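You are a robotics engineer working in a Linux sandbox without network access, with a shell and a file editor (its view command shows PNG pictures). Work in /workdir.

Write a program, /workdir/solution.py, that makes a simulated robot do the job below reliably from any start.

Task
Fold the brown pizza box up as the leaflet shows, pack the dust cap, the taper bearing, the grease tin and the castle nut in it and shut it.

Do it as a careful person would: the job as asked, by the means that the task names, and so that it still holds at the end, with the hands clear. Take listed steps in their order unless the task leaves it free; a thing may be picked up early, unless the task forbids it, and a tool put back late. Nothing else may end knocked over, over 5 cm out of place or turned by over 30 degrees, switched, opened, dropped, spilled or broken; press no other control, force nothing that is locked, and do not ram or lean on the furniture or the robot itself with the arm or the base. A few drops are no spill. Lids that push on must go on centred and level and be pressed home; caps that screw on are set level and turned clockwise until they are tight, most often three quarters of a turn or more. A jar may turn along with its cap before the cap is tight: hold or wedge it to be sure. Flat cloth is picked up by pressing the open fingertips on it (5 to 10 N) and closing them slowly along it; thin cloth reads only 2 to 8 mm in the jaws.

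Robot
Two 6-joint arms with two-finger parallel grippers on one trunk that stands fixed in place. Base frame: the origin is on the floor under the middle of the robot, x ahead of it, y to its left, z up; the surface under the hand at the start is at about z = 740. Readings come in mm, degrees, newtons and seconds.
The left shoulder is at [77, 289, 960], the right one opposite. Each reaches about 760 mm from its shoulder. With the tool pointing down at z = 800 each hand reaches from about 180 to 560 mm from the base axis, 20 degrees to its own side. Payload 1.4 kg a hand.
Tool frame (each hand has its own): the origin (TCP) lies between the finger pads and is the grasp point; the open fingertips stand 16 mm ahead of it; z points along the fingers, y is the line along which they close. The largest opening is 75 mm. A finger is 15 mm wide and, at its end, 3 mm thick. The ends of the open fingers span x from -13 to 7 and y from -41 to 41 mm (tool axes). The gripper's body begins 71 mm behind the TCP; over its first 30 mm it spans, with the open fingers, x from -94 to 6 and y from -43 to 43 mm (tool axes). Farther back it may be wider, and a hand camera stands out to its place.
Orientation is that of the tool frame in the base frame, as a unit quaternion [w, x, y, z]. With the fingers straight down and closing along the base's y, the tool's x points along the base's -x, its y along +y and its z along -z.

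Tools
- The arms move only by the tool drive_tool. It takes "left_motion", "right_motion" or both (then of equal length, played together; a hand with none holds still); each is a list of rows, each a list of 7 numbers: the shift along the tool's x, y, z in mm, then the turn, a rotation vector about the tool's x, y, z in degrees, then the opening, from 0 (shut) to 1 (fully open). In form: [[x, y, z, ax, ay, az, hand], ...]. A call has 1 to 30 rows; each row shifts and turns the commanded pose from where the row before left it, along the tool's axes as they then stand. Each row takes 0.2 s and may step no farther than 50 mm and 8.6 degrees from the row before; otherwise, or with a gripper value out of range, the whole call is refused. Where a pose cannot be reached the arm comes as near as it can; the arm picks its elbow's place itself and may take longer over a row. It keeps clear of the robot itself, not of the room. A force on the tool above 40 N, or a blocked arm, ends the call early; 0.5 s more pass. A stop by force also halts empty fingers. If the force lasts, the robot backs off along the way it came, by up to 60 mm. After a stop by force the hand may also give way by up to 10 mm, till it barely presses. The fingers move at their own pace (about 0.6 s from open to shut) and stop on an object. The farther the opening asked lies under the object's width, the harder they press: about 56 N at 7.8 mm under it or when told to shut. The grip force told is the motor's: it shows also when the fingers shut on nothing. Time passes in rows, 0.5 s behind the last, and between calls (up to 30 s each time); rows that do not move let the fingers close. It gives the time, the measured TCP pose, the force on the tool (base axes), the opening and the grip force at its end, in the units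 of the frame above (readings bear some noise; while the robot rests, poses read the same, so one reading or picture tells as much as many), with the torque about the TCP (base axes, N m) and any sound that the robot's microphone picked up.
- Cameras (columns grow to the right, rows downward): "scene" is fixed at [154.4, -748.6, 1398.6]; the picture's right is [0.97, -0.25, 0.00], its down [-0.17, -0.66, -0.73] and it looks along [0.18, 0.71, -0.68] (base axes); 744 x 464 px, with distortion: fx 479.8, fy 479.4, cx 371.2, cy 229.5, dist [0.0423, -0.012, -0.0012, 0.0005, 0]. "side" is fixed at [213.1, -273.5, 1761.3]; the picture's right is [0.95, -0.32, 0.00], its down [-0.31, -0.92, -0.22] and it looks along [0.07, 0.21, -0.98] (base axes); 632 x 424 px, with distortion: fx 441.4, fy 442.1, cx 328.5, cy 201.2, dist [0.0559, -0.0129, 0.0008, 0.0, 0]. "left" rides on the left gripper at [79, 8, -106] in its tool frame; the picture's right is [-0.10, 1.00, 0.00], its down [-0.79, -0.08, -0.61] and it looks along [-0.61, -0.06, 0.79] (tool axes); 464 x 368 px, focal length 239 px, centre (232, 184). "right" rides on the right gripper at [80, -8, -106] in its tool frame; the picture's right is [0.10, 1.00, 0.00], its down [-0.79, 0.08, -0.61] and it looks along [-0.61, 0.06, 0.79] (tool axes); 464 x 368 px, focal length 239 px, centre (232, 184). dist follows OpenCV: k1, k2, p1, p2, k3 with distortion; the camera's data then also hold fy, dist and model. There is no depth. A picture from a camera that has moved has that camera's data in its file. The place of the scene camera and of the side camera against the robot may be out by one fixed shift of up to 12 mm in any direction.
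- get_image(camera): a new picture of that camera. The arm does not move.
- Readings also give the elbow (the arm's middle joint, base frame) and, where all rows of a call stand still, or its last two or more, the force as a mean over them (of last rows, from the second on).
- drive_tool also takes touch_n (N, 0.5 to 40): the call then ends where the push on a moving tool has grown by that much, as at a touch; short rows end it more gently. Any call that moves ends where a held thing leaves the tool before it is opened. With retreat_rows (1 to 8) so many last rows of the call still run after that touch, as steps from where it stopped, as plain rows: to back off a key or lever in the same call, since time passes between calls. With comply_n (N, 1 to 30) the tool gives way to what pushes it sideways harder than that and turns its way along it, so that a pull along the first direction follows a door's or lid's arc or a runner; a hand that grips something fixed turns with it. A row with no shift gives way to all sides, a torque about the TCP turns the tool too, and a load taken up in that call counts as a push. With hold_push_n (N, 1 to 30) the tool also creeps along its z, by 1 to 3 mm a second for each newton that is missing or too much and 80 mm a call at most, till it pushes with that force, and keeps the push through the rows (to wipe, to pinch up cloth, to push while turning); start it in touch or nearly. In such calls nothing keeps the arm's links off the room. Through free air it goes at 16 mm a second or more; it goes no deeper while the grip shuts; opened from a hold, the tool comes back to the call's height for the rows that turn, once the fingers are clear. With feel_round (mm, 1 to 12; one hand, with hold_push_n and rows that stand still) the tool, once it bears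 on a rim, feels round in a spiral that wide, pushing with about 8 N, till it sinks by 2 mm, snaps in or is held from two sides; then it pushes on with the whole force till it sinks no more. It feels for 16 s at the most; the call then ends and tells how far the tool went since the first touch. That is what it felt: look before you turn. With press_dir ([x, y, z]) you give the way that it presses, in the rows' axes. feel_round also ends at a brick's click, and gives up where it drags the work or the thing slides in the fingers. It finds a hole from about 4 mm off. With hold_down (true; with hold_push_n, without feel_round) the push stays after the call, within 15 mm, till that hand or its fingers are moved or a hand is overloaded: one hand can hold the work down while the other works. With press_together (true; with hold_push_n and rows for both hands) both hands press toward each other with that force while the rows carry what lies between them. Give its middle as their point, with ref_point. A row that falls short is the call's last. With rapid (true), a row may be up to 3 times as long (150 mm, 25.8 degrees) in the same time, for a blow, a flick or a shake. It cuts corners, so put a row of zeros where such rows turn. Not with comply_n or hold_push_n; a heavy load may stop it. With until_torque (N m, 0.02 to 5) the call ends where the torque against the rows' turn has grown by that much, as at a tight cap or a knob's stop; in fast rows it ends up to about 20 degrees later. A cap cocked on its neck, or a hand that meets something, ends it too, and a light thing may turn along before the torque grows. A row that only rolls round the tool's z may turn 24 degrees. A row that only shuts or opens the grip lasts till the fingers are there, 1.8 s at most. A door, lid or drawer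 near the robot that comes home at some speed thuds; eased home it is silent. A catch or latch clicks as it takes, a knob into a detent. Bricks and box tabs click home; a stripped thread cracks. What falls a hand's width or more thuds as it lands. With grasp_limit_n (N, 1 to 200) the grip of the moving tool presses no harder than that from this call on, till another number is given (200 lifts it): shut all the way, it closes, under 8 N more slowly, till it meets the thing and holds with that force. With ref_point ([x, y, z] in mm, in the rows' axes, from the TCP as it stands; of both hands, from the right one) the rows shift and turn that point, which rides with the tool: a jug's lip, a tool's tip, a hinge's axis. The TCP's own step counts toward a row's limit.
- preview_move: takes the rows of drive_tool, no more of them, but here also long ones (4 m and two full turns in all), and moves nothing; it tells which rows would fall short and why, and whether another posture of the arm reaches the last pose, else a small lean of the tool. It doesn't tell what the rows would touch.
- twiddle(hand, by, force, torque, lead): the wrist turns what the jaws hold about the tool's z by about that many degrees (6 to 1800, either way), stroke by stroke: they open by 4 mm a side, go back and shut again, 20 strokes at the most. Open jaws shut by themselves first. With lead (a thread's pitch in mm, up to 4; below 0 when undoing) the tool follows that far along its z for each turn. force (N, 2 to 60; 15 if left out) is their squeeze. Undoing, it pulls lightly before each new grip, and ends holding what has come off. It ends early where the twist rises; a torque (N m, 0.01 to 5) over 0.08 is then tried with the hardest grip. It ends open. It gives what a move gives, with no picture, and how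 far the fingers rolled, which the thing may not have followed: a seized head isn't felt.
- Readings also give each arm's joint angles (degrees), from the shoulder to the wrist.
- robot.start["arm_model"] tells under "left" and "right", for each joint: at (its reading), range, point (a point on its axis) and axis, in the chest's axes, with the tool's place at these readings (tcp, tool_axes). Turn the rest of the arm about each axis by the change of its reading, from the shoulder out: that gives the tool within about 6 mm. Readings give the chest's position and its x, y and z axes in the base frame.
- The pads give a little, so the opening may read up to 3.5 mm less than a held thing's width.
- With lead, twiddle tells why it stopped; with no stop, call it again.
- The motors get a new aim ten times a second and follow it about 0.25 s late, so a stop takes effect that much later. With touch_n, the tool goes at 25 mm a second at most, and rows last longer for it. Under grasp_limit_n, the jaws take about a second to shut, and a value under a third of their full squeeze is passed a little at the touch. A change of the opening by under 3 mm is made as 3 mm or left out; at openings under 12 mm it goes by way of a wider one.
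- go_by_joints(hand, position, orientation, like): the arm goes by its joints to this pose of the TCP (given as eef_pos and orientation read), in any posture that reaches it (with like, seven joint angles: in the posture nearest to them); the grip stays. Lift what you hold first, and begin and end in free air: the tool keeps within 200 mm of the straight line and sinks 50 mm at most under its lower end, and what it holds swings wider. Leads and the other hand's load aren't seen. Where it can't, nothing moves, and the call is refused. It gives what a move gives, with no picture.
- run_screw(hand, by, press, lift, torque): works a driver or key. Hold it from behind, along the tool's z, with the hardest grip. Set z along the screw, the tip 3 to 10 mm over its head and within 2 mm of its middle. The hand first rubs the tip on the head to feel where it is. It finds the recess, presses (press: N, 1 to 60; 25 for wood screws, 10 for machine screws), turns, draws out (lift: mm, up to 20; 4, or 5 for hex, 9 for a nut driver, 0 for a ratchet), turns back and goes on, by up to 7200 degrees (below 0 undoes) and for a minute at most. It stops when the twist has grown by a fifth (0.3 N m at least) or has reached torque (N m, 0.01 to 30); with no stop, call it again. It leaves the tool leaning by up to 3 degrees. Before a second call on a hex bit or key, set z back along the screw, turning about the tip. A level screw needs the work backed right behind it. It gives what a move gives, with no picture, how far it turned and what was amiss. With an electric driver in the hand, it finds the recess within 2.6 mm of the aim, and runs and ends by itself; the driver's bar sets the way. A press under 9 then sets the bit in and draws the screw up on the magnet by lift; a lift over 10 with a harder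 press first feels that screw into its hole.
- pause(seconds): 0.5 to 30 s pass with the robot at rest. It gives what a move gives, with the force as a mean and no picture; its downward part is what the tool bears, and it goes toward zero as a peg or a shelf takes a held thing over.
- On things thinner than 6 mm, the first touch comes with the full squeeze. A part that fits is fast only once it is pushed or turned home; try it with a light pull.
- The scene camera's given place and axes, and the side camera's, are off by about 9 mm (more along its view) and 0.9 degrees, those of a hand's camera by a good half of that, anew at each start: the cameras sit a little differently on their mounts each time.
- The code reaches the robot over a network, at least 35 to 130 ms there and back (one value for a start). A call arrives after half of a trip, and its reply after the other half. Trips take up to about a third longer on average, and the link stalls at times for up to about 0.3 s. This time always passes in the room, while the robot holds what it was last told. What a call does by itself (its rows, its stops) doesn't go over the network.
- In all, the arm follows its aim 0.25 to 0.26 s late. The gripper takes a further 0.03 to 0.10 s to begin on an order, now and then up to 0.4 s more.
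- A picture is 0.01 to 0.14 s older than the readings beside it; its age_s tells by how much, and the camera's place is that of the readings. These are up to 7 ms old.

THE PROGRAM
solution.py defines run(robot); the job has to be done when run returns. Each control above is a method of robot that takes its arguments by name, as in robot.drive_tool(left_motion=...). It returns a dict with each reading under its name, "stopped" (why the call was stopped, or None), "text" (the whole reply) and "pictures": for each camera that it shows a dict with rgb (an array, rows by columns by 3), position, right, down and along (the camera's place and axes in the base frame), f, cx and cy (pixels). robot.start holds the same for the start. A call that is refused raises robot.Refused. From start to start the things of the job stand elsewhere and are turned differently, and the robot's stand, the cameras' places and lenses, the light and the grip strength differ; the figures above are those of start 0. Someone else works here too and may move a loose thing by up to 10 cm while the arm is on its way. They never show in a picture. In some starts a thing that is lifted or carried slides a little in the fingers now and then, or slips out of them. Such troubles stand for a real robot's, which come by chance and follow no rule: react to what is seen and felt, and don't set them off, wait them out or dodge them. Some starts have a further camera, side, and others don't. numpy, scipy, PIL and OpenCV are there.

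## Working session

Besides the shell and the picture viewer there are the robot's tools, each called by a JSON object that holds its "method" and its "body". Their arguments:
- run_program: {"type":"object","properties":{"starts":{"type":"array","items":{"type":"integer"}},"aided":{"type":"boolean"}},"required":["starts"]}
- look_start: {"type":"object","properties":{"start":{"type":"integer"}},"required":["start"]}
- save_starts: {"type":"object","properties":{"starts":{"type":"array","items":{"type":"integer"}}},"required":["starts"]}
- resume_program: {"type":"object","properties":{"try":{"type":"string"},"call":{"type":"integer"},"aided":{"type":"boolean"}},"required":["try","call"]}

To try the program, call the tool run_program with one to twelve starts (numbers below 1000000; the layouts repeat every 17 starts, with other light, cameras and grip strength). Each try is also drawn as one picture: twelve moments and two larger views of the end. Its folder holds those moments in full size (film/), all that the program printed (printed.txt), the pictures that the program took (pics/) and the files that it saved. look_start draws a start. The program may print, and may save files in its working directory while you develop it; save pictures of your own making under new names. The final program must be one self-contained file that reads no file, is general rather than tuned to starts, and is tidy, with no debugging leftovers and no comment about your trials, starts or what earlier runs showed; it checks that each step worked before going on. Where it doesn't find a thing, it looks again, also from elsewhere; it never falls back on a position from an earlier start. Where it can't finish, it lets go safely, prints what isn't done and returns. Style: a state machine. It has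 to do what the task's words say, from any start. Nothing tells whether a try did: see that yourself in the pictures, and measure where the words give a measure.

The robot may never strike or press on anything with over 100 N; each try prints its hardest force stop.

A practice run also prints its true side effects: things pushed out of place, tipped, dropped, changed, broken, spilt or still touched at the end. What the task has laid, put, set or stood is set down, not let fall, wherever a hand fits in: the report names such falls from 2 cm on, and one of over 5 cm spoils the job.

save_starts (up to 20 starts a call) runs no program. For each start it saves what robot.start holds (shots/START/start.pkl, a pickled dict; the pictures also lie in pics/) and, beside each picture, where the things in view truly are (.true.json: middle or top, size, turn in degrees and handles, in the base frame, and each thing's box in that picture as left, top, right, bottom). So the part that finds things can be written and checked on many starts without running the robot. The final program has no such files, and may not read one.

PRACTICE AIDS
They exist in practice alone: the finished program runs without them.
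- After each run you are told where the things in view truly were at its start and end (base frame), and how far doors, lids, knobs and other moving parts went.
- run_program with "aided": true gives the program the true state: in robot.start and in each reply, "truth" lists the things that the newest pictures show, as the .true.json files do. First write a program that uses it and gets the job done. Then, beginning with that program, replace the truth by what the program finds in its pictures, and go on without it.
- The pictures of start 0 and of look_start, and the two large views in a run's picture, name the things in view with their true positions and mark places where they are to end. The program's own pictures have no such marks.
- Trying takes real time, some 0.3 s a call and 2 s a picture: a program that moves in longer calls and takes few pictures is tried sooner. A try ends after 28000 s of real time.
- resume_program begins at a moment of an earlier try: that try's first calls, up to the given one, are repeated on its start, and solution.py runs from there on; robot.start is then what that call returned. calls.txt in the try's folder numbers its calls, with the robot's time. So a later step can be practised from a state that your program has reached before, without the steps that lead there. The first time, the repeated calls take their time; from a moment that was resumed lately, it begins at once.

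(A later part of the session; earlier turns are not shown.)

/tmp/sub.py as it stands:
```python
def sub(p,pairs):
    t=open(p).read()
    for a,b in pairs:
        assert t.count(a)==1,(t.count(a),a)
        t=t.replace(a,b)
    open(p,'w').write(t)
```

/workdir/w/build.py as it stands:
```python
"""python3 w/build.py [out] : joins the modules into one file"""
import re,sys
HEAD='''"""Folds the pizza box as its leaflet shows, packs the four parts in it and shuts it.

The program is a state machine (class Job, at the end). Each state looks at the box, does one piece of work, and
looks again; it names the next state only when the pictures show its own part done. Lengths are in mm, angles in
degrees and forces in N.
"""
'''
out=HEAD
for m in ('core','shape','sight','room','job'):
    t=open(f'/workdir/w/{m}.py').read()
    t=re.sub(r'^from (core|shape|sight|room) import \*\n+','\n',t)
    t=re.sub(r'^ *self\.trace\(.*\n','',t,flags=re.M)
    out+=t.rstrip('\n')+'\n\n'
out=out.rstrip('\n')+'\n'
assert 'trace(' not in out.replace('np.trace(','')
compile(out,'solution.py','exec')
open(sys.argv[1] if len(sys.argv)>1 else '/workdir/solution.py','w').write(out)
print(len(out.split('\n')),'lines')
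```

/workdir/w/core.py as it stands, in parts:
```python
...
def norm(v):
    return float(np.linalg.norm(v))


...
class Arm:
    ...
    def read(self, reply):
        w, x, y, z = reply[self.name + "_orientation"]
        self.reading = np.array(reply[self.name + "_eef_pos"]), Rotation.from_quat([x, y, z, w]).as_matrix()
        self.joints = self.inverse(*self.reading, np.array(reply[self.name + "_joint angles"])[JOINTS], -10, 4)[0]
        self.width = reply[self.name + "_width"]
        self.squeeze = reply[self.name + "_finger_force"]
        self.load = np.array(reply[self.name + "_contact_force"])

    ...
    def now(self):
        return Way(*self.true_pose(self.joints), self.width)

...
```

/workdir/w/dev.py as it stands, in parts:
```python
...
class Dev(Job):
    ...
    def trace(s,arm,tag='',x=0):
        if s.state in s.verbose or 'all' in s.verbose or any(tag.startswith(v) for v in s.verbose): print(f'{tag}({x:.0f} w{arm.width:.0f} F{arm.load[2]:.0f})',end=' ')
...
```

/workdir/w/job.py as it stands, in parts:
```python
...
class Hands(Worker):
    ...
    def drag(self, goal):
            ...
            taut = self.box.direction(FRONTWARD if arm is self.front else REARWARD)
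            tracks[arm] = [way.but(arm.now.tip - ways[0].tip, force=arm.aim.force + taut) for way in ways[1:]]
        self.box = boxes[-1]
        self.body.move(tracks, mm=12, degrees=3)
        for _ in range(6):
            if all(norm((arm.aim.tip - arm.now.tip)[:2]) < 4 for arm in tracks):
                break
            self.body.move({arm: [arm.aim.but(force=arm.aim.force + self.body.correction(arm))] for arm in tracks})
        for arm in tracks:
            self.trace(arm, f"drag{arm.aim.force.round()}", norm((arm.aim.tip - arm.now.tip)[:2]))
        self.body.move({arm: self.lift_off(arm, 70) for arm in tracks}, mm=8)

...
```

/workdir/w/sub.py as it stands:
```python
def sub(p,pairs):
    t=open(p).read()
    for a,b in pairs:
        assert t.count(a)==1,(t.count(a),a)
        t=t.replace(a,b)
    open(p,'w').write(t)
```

```bash
cd /workdir; python3 - <<'E'
exec(open('/workdir/w/sub.py').read())
sub('/workdir/w/job.py',[('''        for arm in tracks:
            self.trace(arm, f"drag{arm.aim.force.round()}", norm((arm.aim.tip - arm.now.tip)[:2]))
''','')])
E
python3 w/build.py /tmp/built.py && sed -n 1,352p /tmp/built.py
```

```text
2010 lines
"""Folds the pizza box as its leaflet shows, packs the four parts in it and shuts it.

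The program is a state machine (class Job, at the end). Each state looks at the box, does one piece of work, and
looks again; it names the next state only when the pictures show its own part done. Lengths are in mm, angles in
degrees and forces in N.
"""
import re
from collections import Counter

import numpy as np
import cv2
from scipy import ndimage
from scipy.spatial import cKDTree
from scipy.spatial.transform import Rotation

# ---------------------------------------------------------------- geometry

UP = np.array([0.0, 0.0, 1.0])
LEVEL = np.array([1.0, 1.0, 0.0])


def sin(degrees):
    return np.sin(np.radians(degrees))


def cos(degrees):
    return np.cos(np.radians(degrees))


def tan(degrees):
    return np.tan(np.radians(degrees))


def vec(*values):
    return np.array(values, float)


def slope(degrees):
    return vec(cos(degrees), sin(degrees))


def norm(v):
    return float(np.linalg.norm(v))


def unit(v):
    return np.asarray(v, float) / norm(v)


def limited(v, most):
    return v * min(1.0, most / max(norm(v), 1e-9))


def rotation(rotvec):
    """Matrix of a rotation vector given in degrees."""
    return cv2.Rodrigues(np.radians(np.asarray(rotvec, float)))[0]


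def rotvec(matrix):
    skew = vec(matrix[2, 1] - matrix[1, 2], matrix[0, 2] - matrix[2, 0], matrix[1, 0] - matrix[0, 1]) / 2
    if np.trace(matrix) < 0:
        return np.degrees(Rotation.from_matrix(matrix).as_rotvec())
    return skew * np.degrees(np.arctan2(norm(skew), (np.trace(matrix) - 1) / 2)) / max(norm(skew), 1e-12)


def axes(z, x):
    """Tool axes with the fingers along z and the camera side towards x."""
    z = unit(z)
    y = unit(np.cross(z, x))
    return np.column_stack([np.cross(y, z), y, z])


def apart(points, a, b):
    """How far points lie from the stretch between a and b."""
    shares = np.clip((points - a) @ (b - a) / norm(b - a) ** 2, 0, 1)
    return np.linalg.norm(points - a - shares[:, None] * (b - a), axis=1)


def wrap(degrees):
    return (degrees + 180.0) % 360.0 - 180.0


def camera_pose(shot):
    return np.array(shot["position"], float), axes(shot["along"], shot["right"])


class Trouble(Exception):
    """A step has not gone as planned."""


class Hopeless(Trouble):
    """A step has failed too often to be tried again."""


# -------------------------------------------------------------------- arms

JOINTS = [0, 1, 3, 4, 5, 6]
JOINT_STIFFNESS = vec(250, 380, 240, 22, 14.5, 11)  # N m per radian
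LEAST_ELBOW = 30.0  # degrees; with a straighter arm the readings cannot be trusted
TIP = vec(0, 0, 16)
OPEN = 75.0
TABLE = 740.0
NO_FORCE = np.zeros(3)
GIVE = vec(0, 0, 2.5)  # the readings lie this much too low once the fingertips bear on something
PLATFORM_FRONT, PLATFORM_LOW, PLATFORM_TOP = 170.0, 800.0, 860.0  # the slab that the arms stand on

# Shapes in the tool's axes, from the fingertips; a ball is x, y, z and a radius. A finger's y counts from its pad.
FINGER_HULL = np.array([(6, 0, 0), (6, 3, 0), (-5, 0, 0), (-5, 3, 0), (6, 0, -74), (6, 28, -74), (-94, 0, -74), (-94, 24, -74)])
PALM_HULL = np.array([(x, y, z) for x in (-94, 2) for y in (-42, 42) for z in (-83, -110)])
FINGER_BALLS = np.array([(0, 1.5, -5, 6), (-6, 3, -20, 11), (-8, 8, -42, 13), (-34, 8, -48, 14), (-8, 12, -62, 14),
                         (-44, 12, -64, 14), (-78, 12, -74, 14)])
HAND_BALLS = np.array([(x, y, z, 12) for x in (-82, -44, -6) for y in (-40, 0, 40) for z in (-81, -108)]
                      + [(85, 0, -131, 22), (40, 0, -136, 12), (-44, 0, -146, 34), (-44, 0, -181, 38)], float)
CARGO_BALLS = np.array([(x, y, -10, 11) for x, y in ((0, 0), (17, 0), (-17, 0))], float)


def both_fingers(shape, opening):
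    shape = shape + np.eye(shape.shape[1])[1] * opening / 2
    return shape, shape * (1 - 2 * np.eye(shape.shape[1])[1])


class Way:
    """A waypoint: the point between the fingertips, tool axes, opening in mm, the force to exert,
    and the pace in mm per row at which it is approached."""

    def __init__(self, tip, turn, grip, force=NO_FORCE, pace=None):
        self.tip, self.turn, self.pace = np.array(tip, float), turn, pace
        self.grip, self.force = float(grip), np.array(force, float)

    def but(self, shift=0.0, **changes):
        values = dict(tip=self.tip + shift, turn=self.turn, grip=self.grip, force=self.force)
        return Way(**{**values, **changes})

    def towards(self, other, share):
        turn = self.turn @ rotation(rotvec(self.turn.T @ other.turn) * share)
        mix = lambda a, b: a + (b - a) * share
        return Way(mix(self.tip, other.tip), turn, mix(self.grip, other.grip), mix(self.force, other.force))


class Arm:
    """One arm: its kinematics, the errors of its readings, and its springy joints."""

    def __init__(self, start, name):
        model, chest = start["arm_model"][name], np.array(start["chest position"])
        self.name, self.side, self.holds = name, 1 if name == "left" else -1, None
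        self.zero = np.array(model["at"])[JOINTS]
        self.limits = np.array(model["range"], float)[JOINTS]
        self.limits[2, 0] = LEAST_ELBOW
        self.points = np.array(model["point"])[JOINTS] + chest
        self.hinges = np.array([unit(axis) for axis in np.array(model["axis"])[JOINTS]])
        self.tcp = np.array(model["tcp"]) + chest
        left, _, right = np.linalg.svd(np.array(model["tool_axes"]).T)
        self.tool = left @ right
        self.berth = 8.0  # mm to be kept from the robot's own body
        self.errors = np.zeros(18)  # joint offsets, shift and turn of the shoulder, shift and turn of the camera
        self.read(start)
        (tcp, turn), (eye, facing) = self.reading, camera_pose(start["pictures"][name])
        self.mount = (eye - tcp) @ turn - TIP, turn.T @ facing
        self.settle(min(self.width, OPEN))

    def forward(self, joints):
        """TCP, tool axes, and a point and the direction of each joint's axis."""
        turn, shift, points, hinges = np.eye(3), np.zeros(3), [], []
        for point, hinge, angle in zip(self.points, self.hinges, joints - self.zero):
            points.append(turn @ point + shift)
            hinges.append(turn @ hinge)
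            step = rotation(hinge * angle)
            shift = turn @ (point - step @ point) + shift
            turn = turn @ step
        return turn @ self.tcp + shift, turn @ self.tool, np.array(points), np.array(hinges)

    def inverse(self, tcp, turn, joints, margin=0.0, rounds=60):
        for _ in range(rounds):
            at, held, points, hinges = self.forward(joints)
            miss = np.r_[tcp - at, 200 * np.radians(rotvec(turn @ held.T))]
            if norm(miss) < 0.03:
                break
            jacobian = np.vstack([np.cross(hinges, at - points).T, 200 * hinges.T])
            step = np.degrees(jacobian.T @ np.linalg.solve(jacobian @ jacobian.T + 25 * np.eye(6), miss))
            joints = joints + step * min(1.0, 15 / np.abs(step).max())
            joints = np.clip(joints, self.limits[:, 0] + margin, self.limits[:, 1] - margin)
        return joints, norm(miss)

    def true_pose(self, joints, errors=None):
        """Where the fingertips truly are at these joint readings."""
        errors = self.errors if errors is None else errors
        tcp, turn = self.forward(joints + errors[:6])[:2]
        base, shoulder = rotation(errors[9:12]), self.points[0]
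        return base @ (tcp + turn @ TIP - shoulder) + shoulder + errors[6:9] + GIVE, base @ turn

    def camera(self, joints, errors=None):
        """Where the hand's camera truly is at these joint readings."""
        errors = self.errors if errors is None else errors
        tip, turn = self.true_pose(joints, errors)
        return tip - GIVE + turn @ (self.mount[0] + errors[12:15]), turn @ rotation(errors[15:18]) @ self.mount[1]

    def joints_for(self, way, near):
        """The joint readings at which the fingertips are truly at a waypoint, and by how much they miss."""
        base, shoulder = rotation(self.errors[9:12]), self.points[0]
        turn = base.T @ way.turn
        tcp = base.T @ (way.tip - GIVE - self.errors[6:9] - shoulder) + shoulder - turn @ TIP
        joints, miss = self.inverse(tcp, turn, near + self.errors[:6], margin=-10)
        return joints - self.errors[:6], miss

    def tip_jacobian(self, joints):
        tcp, turn, points, hinges = self.forward(joints)
        return np.cross(hinges, tcp + turn @ TIP - points).T / 1000

    def softness(self):
        """How the fingertips yield to a force, in mm per N."""
        jacobian = self.tip_jacobian(self.aim_joints)
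        return 1000 * jacobian @ np.diag(1 / JOINT_STIFFNESS) @ jacobian.T

    def read(self, reply):
        w, x, y, z = reply[self.name + "_orientation"]
        self.reading = np.array(reply[self.name + "_eef_pos"]), Rotation.from_quat([x, y, z, w]).as_matrix()
        self.joints = self.inverse(*self.reading, np.array(reply[self.name + "_joint angles"])[JOINTS], -10, 4)[0]
        self.width = reply[self.name + "_width"]
        self.squeeze = reply[self.name + "_finger_force"]
        self.load = np.array(reply[self.name + "_contact_force"])

    def settle(self, grip):
        """Take the measured pose as the commanded one."""
        self.command, self.aim_joints = self.reading, self.joints
        self.aim = Way(*self.true_pose(self.joints), grip)

    @property
    def now(self):
        return Way(*self.true_pose(self.joints), self.width)

    def leeway(self, ways):
        """The least margin along waypoints: to the joints' limits in degrees, to the platform and to the upper arm."""
        joints, least = self.aim_joints * vec(1, 1, 1, 1, 1, 0), 99.0
        for way in ways:
            joints, miss = self.joints_for(way, joints)
            x, _, z = (way.tip + HAND_BALLS[:, :3] @ way.turn.T).T
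            gaps = np.hypot(np.maximum(0, x - PLATFORM_FRONT), z - np.clip(z, PLATFORM_LOW, PLATFORM_TOP))
            tcp, turn, points, _ = self.forward(joints)
            hand, foot = tcp + (TIP + HAND_BALLS[:, :3]) @ turn.T, points[0] * LEVEL + PLATFORM_TOP * UP
            gaps = np.min([gaps, apart(hand, foot, points[1]) - 50, apart(hand, points[1], points[2]) - 46], 0)
            least = min(least, *(joints - self.limits[:, 0] - 2), *(self.limits[:, 1] - joints - 2), 99 - 100 * miss,
                        *(gaps - HAND_BALLS[:, 3] - self.berth) / 2, *(z - HAND_BALLS[:, 3] - TABLE) / 1.5)
        return least

    def balls(self, way, near):
        """Balls that enclose the fingers, the hand, the wrist and the forearm at a waypoint, and the joints there."""
        joints = self.joints_for(way, near)[0]
        tcp, turn, points, _ = self.forward(joints + self.errors[:6])
        outward = unit(np.cross(turn[:, 2], np.cross(points[4] - points[5], turn[:, 2])))
        motor = points[4] + 28 * outward
        forearm = (np.vstack([np.linspace(points[2], points[3], 6), (points[3] + motor) / 2, motor]) - tcp) @ turn - TIP
        balls = np.vstack([*both_fingers(FINGER_BALLS, self.width if self.holds else way.grip), HAND_BALLS,
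                           np.c_[forearm, np.full(8, 40)], CARGO_BALLS[:3 * bool(self.holds)]])
        return np.c_[way.tip + balls[:, :3] @ way.turn.T, balls[:, 3]], joints

    def swing(self, start, end):
        """Waypoints from start to end along which the joints move evenly and the fingertips do not sink."""
        first = self.joints_for(start, self.aim_joints)[0]
        last = self.joints_for(end, first * vec(1, 1, 1, 1, 1, 0))[0]
        count, ways = 1 + int(max(np.abs(last - first).max() / 14, norm(end.tip - start.tip) / 30)), []
        for share in np.arange(1, count) / count:
            tip, turn = self.true_pose(first + share * (last - first))
            tip[2] = max(tip[2], min(start.tip[2], end.tip[2]))
            ways.append(start.towards(end, share).but(tip=tip, turn=turn))
        return ways + [end]

    def reaches(self, way):
        return self.leeway([way]) > 3

    def solve(self, way, near):
        """Joint readings at a waypoint, and the joint command that exerts its force there."""
        joints, miss = self.joints_for(way, near)
        loaded = joints + np.degrees(self.tip_jacobian(joints).T @ way.force / JOINT_STIFFNESS)
        if miss > 1 or (loaded < self.limits[:, 0] + 1).any() or (loaded > self.limits[:, 1] - 1).any():
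            raise Trouble(f"the {self.name} hand cannot reach {way.tip.round()}")
        return joints, loaded


class Body:
    """Moves both arms along waypoints."""

    def __init__(self, robot):
        self.robot = robot
        self.arms = [Arm(robot.start, name) for name in ("left", "right")]
        self.reply = robot.start
        self.clicks = 0

    def other(self, arm):
        return self.arms[arm is self.arms[0]]

    def take(self, reply):
        self.reply = reply
        for arm in self.arms:
            arm.read(reply)
        return reply

    def plan(self, paths, mm, degrees):
        """Rows for each arm with the waypoint that each leads to, and the aim that stands after the last."""
        state = {arm: (arm.aim, arm.aim_joints, arm.command) for arm in paths}
        rows = []
        for index in range(max(map(len, paths.values()))):
            legs = {arm: (state[arm][0], path[min(index, len(path) - 1)]) for arm, path in paths.items()}
            count = max(max(norm(b.tip - a.tip) / (b.pace or mm), norm(rotvec(a.turn.T @ b.turn)) / degrees,
                            norm(b.force - a.force) / 5) for a, b in legs.values())
            count = max(1, int(np.ceil(count - 0.01)))
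            for step in range(1, count + 1):
                goals = {}
                for arm, (a, b) in legs.items():
                    way = a.towards(b, step / count)
                    joints, loaded = arm.solve(way, state[arm][1])
                    goals[arm] = way, joints, arm.forward(loaded)[:2]
                moves = {arm: (goals[arm][2][0] - state[arm][2][0], rotvec(state[arm][2][1].T @ goals[arm][2][1]))
                         for arm in paths}
                parts = 1 + int(max(max(norm(shift) / 48, norm(turn) / 8.4) for shift, turn in moves.values()))
                for part in range(parts):
                    row = {"waypoint": index}
                    for arm, (shift, turn) in moves.items():
                        held = state[arm][2][1] @ rotation(turn * part / parts)
                        grip = np.clip(goals[arm][0].grip / OPEN, 0, 1)
                        row[arm] = [float(x) for x in (*held.T @ shift / parts, *turn / parts, grip)]
                    rows.append(row)
                state = goals
        return rows, state

    def move(self, paths, mm=30, degrees=7, **options):
        """Play the paths (arm: waypoints) together. A stop raises Trouble."""
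        rows, state = self.plan(paths, mm, degrees)
        for first in range(0, len(rows), 30):
            motions = {arm.name + "_motion": [row[arm] for row in rows[first:first + 30]] for arm in paths}
            reply = self.take(self.robot.drive_tool(**motions, **options))
            self.clicks += reply["text"].count("click")
            if reply["stopped"] or "out of reach" in reply["text"]:
                for arm in paths:
                    arm.settle(min(arm.width, OPEN))
                    arm.berth += 6 * ("robot's body" in reply["text"] and arm.berth < 25)
                slip = re.search(r"row (\d+).*left the tool", reply["stopped"] or "")
                if slip and not any(arm.holds for arm in paths):
                    index = rows[first + int(slip.group(1)) - 1]["waypoint"]
                    rest = {arm: path[min(index, len(path) - 1):] for arm, path in paths.items()}
                    return self.move(rest, mm, degrees, **options)
                for arm in paths if slip else ():
                    arm.holds = None
                raise Trouble(reply["stopped"] or [l for l in reply["text"].split("\n") if "reach" in l][0])
        for arm in paths:
            arm.aim, arm.aim_joints, arm.command = state[arm]

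    def correction(self, arm):
        """The added level force that would bring the fingertips to their aim."""
        miss, softness = arm.aim.tip - arm.now.tip, arm.softness()
        return limited(0.9 * np.r_[np.linalg.solve(softness[:2, :2], miss[:2]), 0], 5)
```

```bash
cd /workdir; sed -n 352,860p /tmp/built.py
```

```text
# ----------------------------------------------------------------- the box
# Box frame: u runs across, away from the robot; v towards the lid; w up from the table.

CARD = 3.0


def halves(*points):
    """An outline that is the same on both sides of the middle line."""
    return [*points, *[(-u, v) for u, v in points[::-1]]]


def net():
    """The panels of the blank: name, parent, a point on the crease, the way the panel points from it, its outline."""
    inner = halves((81, -146.5), (78, -195), (62, -195), (60, -198), (32, -198), (30, -195))
    panels = [("base", None, (0, 0), (0, 0), halves((84, -89), (84, 89))),
              ("front", "base", (0, -89), (0, -1), halves((85.5, -89), (85.5, -140))),
              ("top", "front", (0, -140), (0, -1), halves((81, -140), (81, -146.5))),
              ("inner", "top", (0, -146.5), (0, -1), inner),
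              ("back", "base", (0, 89), (0, 1), halves((84, 89), (84, 140))),
              ("lid", "back", (0, 140), (0, 1), halves((79.5, 140), (79.5, 308))),
              ("flap", "lid", (0, 308), (0, 1), halves((75, 308), (63, 352)))]
    ear = [(87, 86), (133, 86), (133, 125), (123, 145), (87, 145)]
    wing = [(79.5, 143), (88, 146), (96.2, 153.5), (110.8, 171.7), (122.6, 194.5), (122.6, 286), (79.5, 302.7)]
    for s, side in ((-1, "near"), (1, "far")):
        panels.append((side, "base", (84 * s, 0), (s, 0), [(84 * s, -86), (135 * s, -86), (135 * s, 86), (84 * s, 86)]))
        for end, name in ((-1, "front"), (1, "back")):
            panels.append((f"{side} {name} ear", side, (0, 86 * end), (0, end), [(s * u, end * v) for u, v in ear]))
        panels.append((f"{side} wing", "lid", (79.5 * s, 0), (s, 0), [(s * u, v) for u, v in wing]))
    return panels


def net_map():
    """The number of the panel at each half millimetre of the flat blank, or -1."""
    chart = np.full((1200, 600), -1, np.int16)
    for number, panel in enumerate(NET):
        cv2.fillPoly(chart, [np.round(2 * (np.array(panel[4]) + MAP_CORNER)).astype(np.int32)], number)
    return chart


def net_rims():
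    """Points all round each panel: the panel's number, the point, the way along the rim and the way out."""
    rims = []
    for number, panel in enumerate(NET):
        outline = np.c_[panel[4], np.zeros(len(panel[4]))]
        sense = np.sign(np.cross(outline, np.roll(outline, -1, 0))[:, 2].sum())
        for a, b in zip(outline, np.roll(outline, -1, 0)):
            along = unit(b - a)
            rims += [(number, a + far * along, along, sense * np.cross(along, UP))
                     for far in np.arange(4, norm(b - a) - 3.9, 4.0)]
    return [np.array(column) for column in zip(*rims)]


def carried_by(name):
    """The numbers of a panel and of all that hang on it."""
    return [PANELS.index(name), *[number for panel in NET if panel[1] == name for number in carried_by(panel[0])]]


NET = net()
PANELS = [panel[0] for panel in NET]
RESTS = {name: (-80 if "ear" in name else -10, 96 if name in ("back", "lid") else 115) for name in PANELS}
MAP_CORNER = vec(150, 220)
NET_MAP = net_map()
RIM_PANEL, RIM_POINT, RIM_ALONG, RIM_OUT = net_rims()
RIM_CUT = NET_MAP[tuple(np.round(2 * ((RIM_POINT + RIM_OUT)[:, :2] + MAP_CORNER)).astype(int).T[::-1])] < 0
FACE_CELLS = np.argwhere(NET_MAP[::20, ::20] >= 0) * 20
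FACE_PANEL, FACE_POINT = NET_MAP[tuple(FACE_CELLS.T)], np.c_[FACE_CELLS[:, ::-1] / 2 - MAP_CORNER, 0 * FACE_CELLS[:, 0]]


class Box:
    """Where the box lies, and how far each crease is bent. With flip -1 the lid points to the robot's right."""

    def __init__(self, x, y, yaw, flip, angles=()):
        self.centre, self.yaw, self.flip = vec(x, y, TABLE), yaw, flip
        self.angles = {**dict.fromkeys(PANELS[1:], 0.0), **dict(angles)}

    def changed(self, changes):
        """A copy with amounts added to any of x, y, yaw and the creases' angles."""
        more = lambda name: changes.get(name, 0.0)
        return Box(self.centre[0] + more("x"), self.centre[1] + more("y"), self.yaw + more("yaw"), self.flip,
                   {name: angle + more(name) for name, angle in self.angles.items()})

    def towards(self, other, share):
        """A copy that is moved by a share of the way to where the other lies."""
        x, y, _ = share * (other.centre - self.centre)
        return self.changed({"x": x, "y": y, "yaw": share * (other.yaw - self.yaw)})

    def basis(self):
        return rotation(UP * self.yaw) * vec(1, self.flip, 1)

    def direction(self, d):
        return self.basis() @ np.array(d, float)

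    def point(self, p):
        return self.centre + self.direction(p)

    def local(self, points):
        return (points - self.centre) @ self.basis()

    def contains(self, place, margin=0.0):
        """Whether a place lies over the floor, by this margin."""
        return bool((np.abs(self.local(place)[:2]) < 84 - margin).all())

    def frames(self):
        """For each panel the matrix and the shift that carry the flat blank's middle plane into the room."""
        turns, shifts = [self.basis()], [self.centre + UP * CARD / 2]
        for name, parent, crease, outward, _ in NET[1:]:
            turn, shift, crease = turns[PANELS.index(parent)], shifts[PANELS.index(parent)], vec(*crease, 0)
            fold = rotation(vec(outward[1], -outward[0], 0) * self.angles[name])
            turns.append(turn @ fold)
            shifts.append(shift + turn @ (crease - fold @ crease))
        return np.array(turns), np.array(shifts)

    def place(self, panels, points):
        """Where points of the flat blank are in the room."""
        turns, shifts = self.frames()
        return np.einsum("nij,nj->ni", turns[panels], points) + shifts[panels]

    def cloud(self):
        return self.place(np.r_[RIM_PANEL, FACE_PANEL], np.r_[RIM_POINT, FACE_POINT])

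    def hit(self, eye, rays):
        """After how many of their lengths rays from the eye first meet the card."""
        first = np.full(len(rays), np.inf)
        for number, (turn, shift) in enumerate(zip(*self.frames())):
            start, heading = (eye - shift) @ turn, rays @ turn
            for face in (-CARD / 2, 0, CARD / 2):
                far = (face - start[2]) / np.where(np.abs(heading[:, 2]) < 1e-6, 1e-6, heading[:, 2])
                cell = np.round(2 * (start[:2] + far[:, None] * heading[:, :2] + MAP_CORNER))
                u, v = np.clip(cell, 0, (599, 1199)).astype(int).T
                first = np.where((NET_MAP[v, u] == number) & (far > 0), np.minimum(first, far), first)
        return first

    def rims(self, eye):
        """The rims as seen from the eye: their outermost points on the flat blank and in the room, and the way
        that leads outward across the line of sight."""
        turns, shifts = (part[RIM_PANEL] for part in self.frames())
        carry = lambda vectors: np.einsum("nij,nj->ni", turns, vectors)
        middle = carry(RIM_POINT) + shifts
        across = np.cross(middle - eye, carry(RIM_ALONG))
        across *= (np.sign((across * carry(RIM_OUT)).sum(1)) / (np.linalg.norm(across, axis=1) + 1e-9))[:, None]
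        face = np.sign((across * turns[:, :, 2]).sum(1))[:, None] * CARD / 2
        return RIM_POINT + face * UP, middle + face * turns[:, :, 2], across

    def outline(self, eye, clear=5.0):
        """The rims that stand against the background, with so many mm clear of card beside them."""
        flat, points, across = self.rims(eye)
        keep = np.ones(len(points), bool)
        for gap in (0.7, clear / 2, clear):
            keep[keep] = np.isinf(self.hit(eye, (points + gap * across - eye)[keep]))
        return RIM_PANEL[keep], flat[keep], points[keep], across[keep]

    def cut_edges(self, eye, panels):
        """The cut edges of these panels that stand free of the table and are not hidden from the eye."""
        keep = RIM_CUT & np.isin(RIM_PANEL, panels)
        points = self.place(RIM_PANEL[keep], RIM_POINT[keep])
        shown = (points[:, 2] > TABLE + 12) & (self.hit(eye, points - eye) > 0.98)
        keep[keep] = shown
        return RIM_PANEL[keep], RIM_POINT[keep], points[shown], self.rims(eye)[2][keep]


# ------------------------------------------------------------------- sight

TABLE_TONE, CARD_TONE = 0.27, 0.68  # on a scale from 0, the table's blue, to 1, the card's brown


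def descend(misses, spreads, scale, start=None, rounds=2):
    """The changes, of the given prior spreads, that make the misses small; a miss far beyond scale counts little.
    Also gives the information matrix and the misses that remain."""
    x = np.zeros(len(spreads)) if start is None else start
    for _ in range(rounds):
        left = misses(x)
        rates = np.array([(misses(x + 0.01 * step) - left) / 0.01 for step in np.eye(len(x))]).T
        for _ in range(8):
            weighted = rates.T / (1 + (left / scale) ** 2)
            information = weighted @ rates + np.diag(spreads ** -2.0)
            step = -np.linalg.solve(information, weighted @ left + x / spreads ** 2)
            x, left = x + step, left + rates @ step
    return x, information, left


class Picture:
    """A picture, with the place and the axes of the camera that took it."""

    def __init__(self, shot, arm=None):
        self.eye, self.turn = arm.camera(arm.joints) if arm else camera_pose(shot)
        self.focal, self.middle = vec(shot["f"], shot.get("fy", shot["f"])), vec(shot["cx"], shot["cy"])
        self.distortion = shot.get("dist", (0.0,) * 5)
        logs = np.log(cv2.GaussianBlur(shot["rgb"].astype(np.float32), (0, 0), 0.7) + 8)
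        self.light, warmth = logs.mean(2), logs[..., 0] - logs[..., 2]
        bluish = logs[(warmth < -0.13) & (self.light > 4.2)]
        red, green, blue = np.median(bluish - bluish[:, 2:], 0) if len(bluish) > 3000 else np.float32([-0.33, -0.18, 0])
        self.tone = (warmth - (red - blue)) / 0.72
        self.red = logs[..., 0] - logs[..., 1] - (red - green) + 0.45 * (red - blue)
        smooth = cv2.GaussianBlur(self.light, (0, 0), 0.7)
        self.busy = np.hypot(cv2.Sobel(smooth, -1, 1, 0), cv2.Sobel(smooth, -1, 0, 1)) / 8
        self.lines = cv2.GaussianBlur(np.minimum(self.busy, 0.12), (0, 0), 1.0) / 0.12
        self.open = np.ones(warmth.shape, np.float32)
        if arm:
            hand = arm.now
            for hull in (*both_fingers(FINGER_HULL, hand.grip), PALM_HULL):
                corners = cv2.convexHull(self.project(hand.tip - GIVE + hull @ hand.turn.T).astype(np.int32))
                cv2.polylines(cv2.fillPoly(self.open, [corners], 0), [corners], True, 0, 15)

    def project(self, points, nudge=np.zeros(6)):
        """Pixels of points, as if the camera were shifted and turned by nudge along its own axes."""
        seen = ((points - self.eye) @ self.turn - nudge[:3]) @ rotation(nudge[3:])
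        depth = np.maximum(seen[..., 2], 0.4 * np.abs(seen[..., :2]).max(-1) + 1e-6)
        x, y = seen[..., 0] / depth, seen[..., 1] / depth
        k1, k2, p1, p2, k3 = self.distortion
        square = np.minimum(x * x + y * y, 1.5)
        gain = 1 + square * (k1 + square * (k2 + square * k3))
        bent = (x * gain + 2 * p1 * x * y + p2 * (square + 2 * x * x), y * gain + 2 * p2 * x * y + p1 * (square + 2 * y * y))
        return np.stack(bent, -1) * self.focal + self.middle

    def hide(self, balls):
        """Leave out what these balls cover."""
        depths = (balls[:, :3] - self.eye) @ self.turn[:, 2]
        for pixel, depth, radius in zip(self.project(balls[:, :3]), depths, balls[:, 3]):
            if depth > 60:
                cv2.circle(self.open, tuple(map(int, pixel)), int(self.focal[0] * (radius + 12) / depth), 0, -1)

    def cover(self, outlines):
        """The pixels that flat shapes cover."""
        mask = np.zeros(self.tone.shape, np.uint8)
        for outline in outlines:
            cv2.fillPoly(mask, [np.round(8 * self.project(outline)).astype(np.int32)], 1, shift=3)
        return mask

    def nudge(self, nudge):
        self.eye, self.turn = self.eye + self.turn @ nudge[:3], self.turn @ rotation(nudge[3:])

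    def sample(self, layer, pixels):
        """A layer's values at a table of pixels; NaN outside the picture and on the camera's own gripper."""
        if not pixels.size:
            return np.zeros(pixels.shape[:2])
        pixels = pixels.astype(np.float32)
        values, shown = (cv2.remap(image, pixels, None, cv2.INTER_LINEAR) for image in (layer, self.open))
        return np.where(shown > 0.99, values, np.nan)

    def plan_view(self, points, slant):
        """The pixels of a table of points; those seen at more than this slant are put outside the picture."""
        rays = points - self.eye
        steep = np.hypot(rays[..., 0], rays[..., 1]) < -slant * rays[..., 2]
        return np.where(steep[..., None], self.project(points), -9.0)

    def profiles(self, layer, points, across, offsets):
        """A layer's values across rims, with the rims' pixels and normals."""
        pixels = self.project(points)
        normals = self.project(points + across) - pixels
        along = self.project(points + np.cross(across, points - self.eye) / 200) - pixels
        along /= np.linalg.norm(along, axis=1, keepdims=True) + 1e-9
        normals -= along * (normals * along).sum(1, keepdims=True)
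        normals /= np.linalg.norm(normals, axis=1, keepdims=True) + 1e-9
        return self.sample(layer, pixels[:, None] + offsets[:, None] * normals[:, None]), pixels, normals

    def match(self, box, window, panels):
        """Look across the rims of these panels, window pixels each way: for the step from card to table along the
        outline, and for a line along cut edges. Gives the rims where one is found, its pixels and normals, and how
        many rims lie in the picture."""
        offsets, found, shown = np.arange(-window - 3, window + 3.1, 0.25), [], 0
        nearness = np.exp(-(offsets[12:-12] / window) ** 2 / 3)
        for against_table in (True, False) if window < 5 else (True,):
            rims = box.outline(self.eye, max(5.0, window / 2)) if against_table else box.cut_edges(self.eye, panels)
            numbers, flat, points, across = (column[np.isin(rims[0], panels)] for column in rims)
            values, pixels, normals = self.profiles(self.tone, points, across, offsets)
            if against_table:
                signs = np.where((values[:, :-24] > CARD_TONE) & (values[:, 24:] < TABLE_TONE), values[:, 8:-16] - values[:, 16:-8], 0)
                shown = int(np.isfinite(values[:, len(offsets) // 2]).sum())
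            else:
                lines = self.profiles(self.lines, points, across, offsets)[0]
                signs = (lines[:, 12:-12] - np.maximum(lines[:, :-24], lines[:, 24:])) * (values > CARD_TONE).all(1)[:, None]
            signs = np.nan_to_num(signs) * nearness
            marks = pixels + offsets[signs.argmax(1) + 12, None] * normals
            found.append([column[signs.max(1) > 0.12] for column in (numbers, flat, marks, normals)])
        return [np.concatenate(column) for column in zip(*found)], shown


def search(box, picture, reach, turn, blur):
    """Try the box at all places within reach, turned by up to turn degrees either way. Gives the best, and the
    share of its outline that then has card blur mm inside it and table blur mm outside."""
    _, _, points, across = box.outline(picture.eye, 2 * blur)
    pairs = np.array([points - blur * across, points + blur * across])[:, ::1 + len(points) // 110] - box.centre
    steps = np.arange(-(reach // blur), reach // blur + 0.5) * blur
    shifts = np.stack(np.meshgrid(steps, steps, 0.0), -1).reshape(-1, 1, 3)
    kind = (picture.tone > CARD_TONE).astype(np.float32) - (picture.tone < TABLE_TONE)
    best = -1.0, {}
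    for yaw in np.linspace(-turn, turn, 1 + 2 * int(np.ceil(4 * turn / blur))):
        inside, outside = (np.nan_to_num(picture.sample(kind, picture.project(box.centre + shifts + side)))
                           for side in pairs @ rotation(UP * yaw).T)
        scores = ((inside > 0.5) & (outside < -0.5)).mean(1) - 0.5 * (inside < -0.5).mean(1)
        x, y, _ = shifts[scores.argmax(), 0]
        best = max(best, (scores.max(), {"x": x, "y": y, "yaw": yaw}), key=lambda found: found[0])
    return box.changed(best[1]), best[0]


def fit(box, pictures, spreads, wobble, windows, panels=range(len(NET))):
    """Lay the box's outline on the pictures by changing what spreads names, and each camera's pose by about
    wobble (mm, degrees). Gives the box, the cameras' nudges, the information matrix and the share that fits."""
    names, count = list(spreads), len(spreads)
    priors = np.r_[list(spreads.values()), np.tile(np.repeat(wobble, 3), len(pictures))]
    x, eyes = np.zeros(len(priors)), [(picture.eye, picture.turn) for picture in pictures]
    changed = lambda x: box.changed(dict(zip(names, x)))

    def misses(x):
        return np.concatenate([
            ((picture.project(changed(x).place(numbers, flat), nudge) - marks) * normals).sum(1)
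            for picture, nudge, ((numbers, flat, marks, normals), _) in zip(pictures, x[count:].reshape(-1, 6), matches)])

    for window in windows:
        matches = []
        for picture, nudge, eye in zip(pictures, x[count:].reshape(-1, 6), eyes):
            picture.nudge(nudge)
            matches.append(picture.match(changed(x), window, panels))
            picture.eye, picture.turn = eye
        x, information, left = descend(misses, priors, max(0.6, window / 6), x, rounds=1)
    share = (np.abs(left) < 1.2).sum() / max(1, sum(shown for _, shown in matches))
    return changed(x), x[count:].reshape(-1, 6), information, share, int((np.abs(left) < 1.2).sum())


def spot_blank(pictures, flip):
    """The flat blank's likeliest place, how well it shows there, and how many points of its outline fit closely."""
    box, score = max((search(Box(410, 0, 0, flip), picture, 240, 90, 20) for picture in pictures), key=lambda found: found[1])
    fits = [fit(search(box, picture, 60, 10, 12)[0], [picture], {}, (30, 5), (20, 12, 6, 3, 2)) for picture in pictures]
    return box, score, sum(count for *_, count in fits)


class Sighting:
    """Pictures of the half-folded box. table is the outline of what is sure to be bare table."""

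    def __init__(self, pictures, table):
        self.pictures = pictures
        self.grounds = [picture.open * ((picture.tone > CARD_TONE) * picture.cover([table]).astype(np.float32)
                                        - (picture.tone < TABLE_TONE)) for picture in pictures]

    def score(self, box, panels):
        """How well the box agrees with the pictures: in the card and table that it covers, and in the lines along
        the cut edges of these panels."""
        outlines = [np.c_[panel[4], np.zeros(len(panel[4]))] @ turn.T + shift for panel, turn, shift in zip(NET, *box.frames())]
        score = 0.0
        for picture, ground in zip(self.pictures, self.grounds):
            lines = picture.sample(picture.lines, picture.project(box.cut_edges(picture.eye, panels)[2])[None])
            score += np.nansum(lines - 0.3) + (ground * picture.cover(outlines)).sum() / 12
        return score

    def sweep(self, box, moves, steps):
        """The best of the boxes whose creases are turned by one of the steps times moves."""
        panels = [number for name in moves for number in carried_by(name)]
        trials = [(box.changed({name: step * share for name, share in moves.items()}), step) for step in steps]
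        trials = [(trial, step) for trial, step in trials
                  if not step or all(RESTS[name][0] <= trial.angles[name] <= RESTS[name][1] for name in moves)]
        return max(trials, key=lambda trial: self.score(trial[0], panels) - min((trial[1] / 10) ** 2, 4 + abs(trial[1]) / 40))[0]

    def settle(self, box, doubts):
        for steps in (np.arange(-132, 133, 4.0), np.arange(-6, 6.1, 1.5)):
            for name, parent, *_ in (panel for panel in NET if panel[0] in doubts):
                box = self.sweep(box, {name: 1}, steps)
                if parent in doubts and " " not in name:
                    box = self.sweep(box, {parent: 1, name: -1.25 if name == "lid" else -1}, steps)
        return box

    def measure(self, box, doubts, locked):
        """The box as the pictures show it. The creases in doubts may be anywhere, most likely as in box or as doubts
        has them from before; those in locked are as in box."""
        loose = [number for name in doubts for number in carried_by(name)]
        place, leaves = {"x": 15, "y": 15, "yaw": 4}, {name: box.angles[name] for name in doubts if len(carried_by(name)) == 1}
        box = fit(box, self.pictures, place, (1, 0.25), (18, 10, 5), np.setdiff1d(range(len(NET)), loose))[0]
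        starts = [box.changed({name: share * (before - box.angles[name]) for name, before in doubts.items()})
                  for share in ((0, 0.5, 1) if len(doubts) > 1 else (0,))]
        box = max(enumerate(self.settle(start, doubts) for start in starts),
                  key=lambda found: self.score(found[1], loose) - 3 * found[0])[1]
        spreads = {name: 4.0 if name in doubts else 1.5 for name in PANELS[1:] if name not in locked}
        box = fit(box, self.pictures, {**place, **spreads}, (1, 0.25), (8, 4, 2.5))[0]
        if leaves:
            box = self.settle(box.changed({name: angle - box.angles[name] for name, angle in leaves.items()}), leaves)
            box = fit(box, self.pictures, {**place, **spreads}, (1, 0.25), (4, 2.5))[0]
        return box

    def share(self, box):
        """How much of the box's outline the pictures bear out."""
        right = wrong = 0
        for picture, ground in zip(self.pictures, self.grounds):
            inside, outside = picture.profiles(ground, *box.outline(picture.eye, 8)[2:], vec(-3, 3))[0].T
            right += ((inside > -0.5) & (outside < -0.5)).sum()
            wrong += ((inside < -0.5) | (outside > 0.5)).sum()
        return right / (right + wrong + 10)


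class Calibration:
    """Finds the errors of both arms' readings from their cameras' views of the flat blank."""

    SPREADS = vec(1, 1.5, 1.5, 4, 3, 3, 14, 8, 6, 1, 1, 1, 6, 6, 6, 0.6, 0.6, 0.6)
    SCATTER = np.diag(np.repeat([0.4, 0.12], 3) ** 2)

    def __init__(self, arms):
        self.arms, self.views, self.places = arms, [], []

    def begin(self, box):
        """The blank lies somewhere new."""
        self.places.append(box)

    def forget(self):
        """Drop the views of the blank's last place."""
        self.places.pop()
        self.views = [view for view in self.views if view["place"] < len(self.places)]
        self.solve()

    def add(self, arm, picture):
        box = self.places[-1]
        for reach in (0, 72):
            found = search(box, picture, reach, 10, 12)[0] if reach else box
            _, nudges, information, share, count = fit(found, [picture], {}, (30, 5), (20, 12, 6, 3, 2))
            if share > 0.55 and count > 60:
                picture.nudge(nudges[0])
                weight = np.linalg.cholesky(np.linalg.inv(4 * np.linalg.inv(information) + self.SCATTER)).T
                self.views.append(dict(arm=arm, joints=arm.joints, place=len(self.places) - 1, weight=weight,
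                                       eye=found.local(picture.eye), turn=found.basis().T @ picture.turn))
                self.solve()
                return True
        return False

    def solve(self):
        """Gives how badly each view fits, in units of its own scatter."""
        def unpack(x):
            moves = [dict(zip(("x", "y", "yaw"), move)) for move in x[36:].reshape(-1, 3)]
            return dict(zip(self.arms, x[:36].reshape(2, 18))), [box.changed(move) for box, move in zip(self.places, moves)]

        def misses(x):
            (errors, places), rows = unpack(x), [np.zeros(0)]
            for view in self.views:
                (eye, turn), box = view["arm"].camera(view["joints"], errors[view["arm"]]), places[view["place"]]
                shift, twist = (box.local(eye) - view["eye"]) @ view["turn"], view["turn"].T @ box.basis().T @ turn
                rows.append(view["weight"] @ np.r_[shift, rotvec(twist)])
            return np.concatenate(rows)

        spreads = np.r_[self.SPREADS, self.SPREADS, np.tile((60, 60, 10), len(self.places))]
        x = np.r_[self.arms[0].errors, self.arms[1].errors, np.zeros(3 * len(self.places))]
        for scale in (40, 2.5):
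            x, _, left = descend(misses, spreads, scale, x, rounds=1)
        errors, self.places = unpack(x)
        for arm in self.arms:
            arm.errors = errors[arm]
        return np.sqrt((left.reshape(-1, 6) ** 2).mean(1))


def grid(low, high, step, height):
    return np.stack(np.meshgrid(np.arange(low[0], high[0], step), np.arange(low[1], high[1], step), float(height),
                                indexing="ij"), -1)[:, :, 0]


def disc(outer, inner=-1.0):
    """A filter that averages over a disc or a ring."""
    span = np.arange(-int(outer), int(outer) + 1)
    shape = (np.hypot(span[:, None], span) <= outer) & (np.hypot(span[:, None], span) > inner)
    return (shape / shape.sum()).astype(np.float32)


def oddness(picture, box, points):
    """For a table of points: how unlike bare table or card each looks, whether it is seen at all, and the layers
    of tone, redness and busyness."""
    pixels = picture.plan_view(points, 1.3)
    layers = [picture.sample(layer, pixels) for layer in (picture.tone, picture.red, picture.busy)]
    (tone, red, busy), coarse = layers, points[::2, ::2] - picture.eye
    boxed = np.isfinite(box.hit(picture.eye, coarse.reshape(-1, 3))).reshape(coarse.shape[:2]).astype(np.uint8)
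    boxed = cv2.resize(cv2.dilate(boxed, None), tone.shape[::-1]) > 0
    plain = (tone < TABLE_TONE) | (boxed & (tone > CARD_TONE) & (tone < 1.75) & (red < 0.24))
    seen = np.isfinite(tone).astype(np.float32)
    return np.nan_to_num(np.maximum(~plain, np.clip((busy - 0.03) / 0.04, 0, 1))).astype(np.float32) * seen, seen, layers


def filled(picture, box, place):
    """How much of a small patch about a place something covers."""
    odd, seen, _ = oddness(picture, box, grid(place - 12, place + 13, 2.0, TABLE + 16))
    return odd.sum() / (seen.sum() + 20)


def spot_parts(picture, box, low, high):
    """The small round things between two corners that stand out from the table or the card. For each a row:
    x, y, how clearly it shows, and its tone, its redness and how busy its surface is."""
    points = grid(low, high, 2.0, TABLE + 10)
    odd, seen, layers = oddness(picture, box, points)
    mean = lambda layer, shape: cv2.filter2D(layer, -1, shape, borderType=cv2.BORDER_CONSTANT)
    scores = []
    for radius in (8, 13):
        inside, around = disc(radius), disc(radius + 9, radius + 4)
        score = mean(odd, inside) - 1.2 * mean(odd, around) / (mean(seen, around) + 1e-3)
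        scores.append(score * (mean(seen, disc(radius + 5)) > 0.99) * (mean(seen, around) > 0.75))
    best, found = np.maximum(*scores), []
    while best.max() > 0.5:
        cell = np.unravel_index(best.argmax(), best.shape)
        big, middle = scores[1][cell] > scores[0][cell] - 0.1, points[cell]
        for _ in range(3):
            apart = np.linalg.norm(points - middle, axis=2)
            weight = odd * (apart < (36 if big else 26))
            middle = np.einsum("ij,ijk->k", weight, points) / weight.sum()
        steepness = (picture.eye - middle)[2] / norm(picture.eye - middle)
        found.append([*middle[:2], best[cell] * steepness ** 4, *(np.nanmean(layer[apart < 16]) for layer in layers)])
        best[(apart < 40) | (best == best[cell])] = 0
    return found


def gather(spots):
    """Join the spots that several views show at one place. Gives each thing's colour, its place, and how busy
    its surface is; the best seen comes first."""
    groups, things = [], []
    for spot in sorted(map(np.array, spots), key=lambda spot: -spot[2]):
        group = next((group for group in groups if norm(group[0][:2] - spot[:2]) < 30), None)
        group.append(spot) if group else groups.append([spot])
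    for group in sorted(map(np.array, groups), key=lambda group: -group[:, 2].sum()):
```

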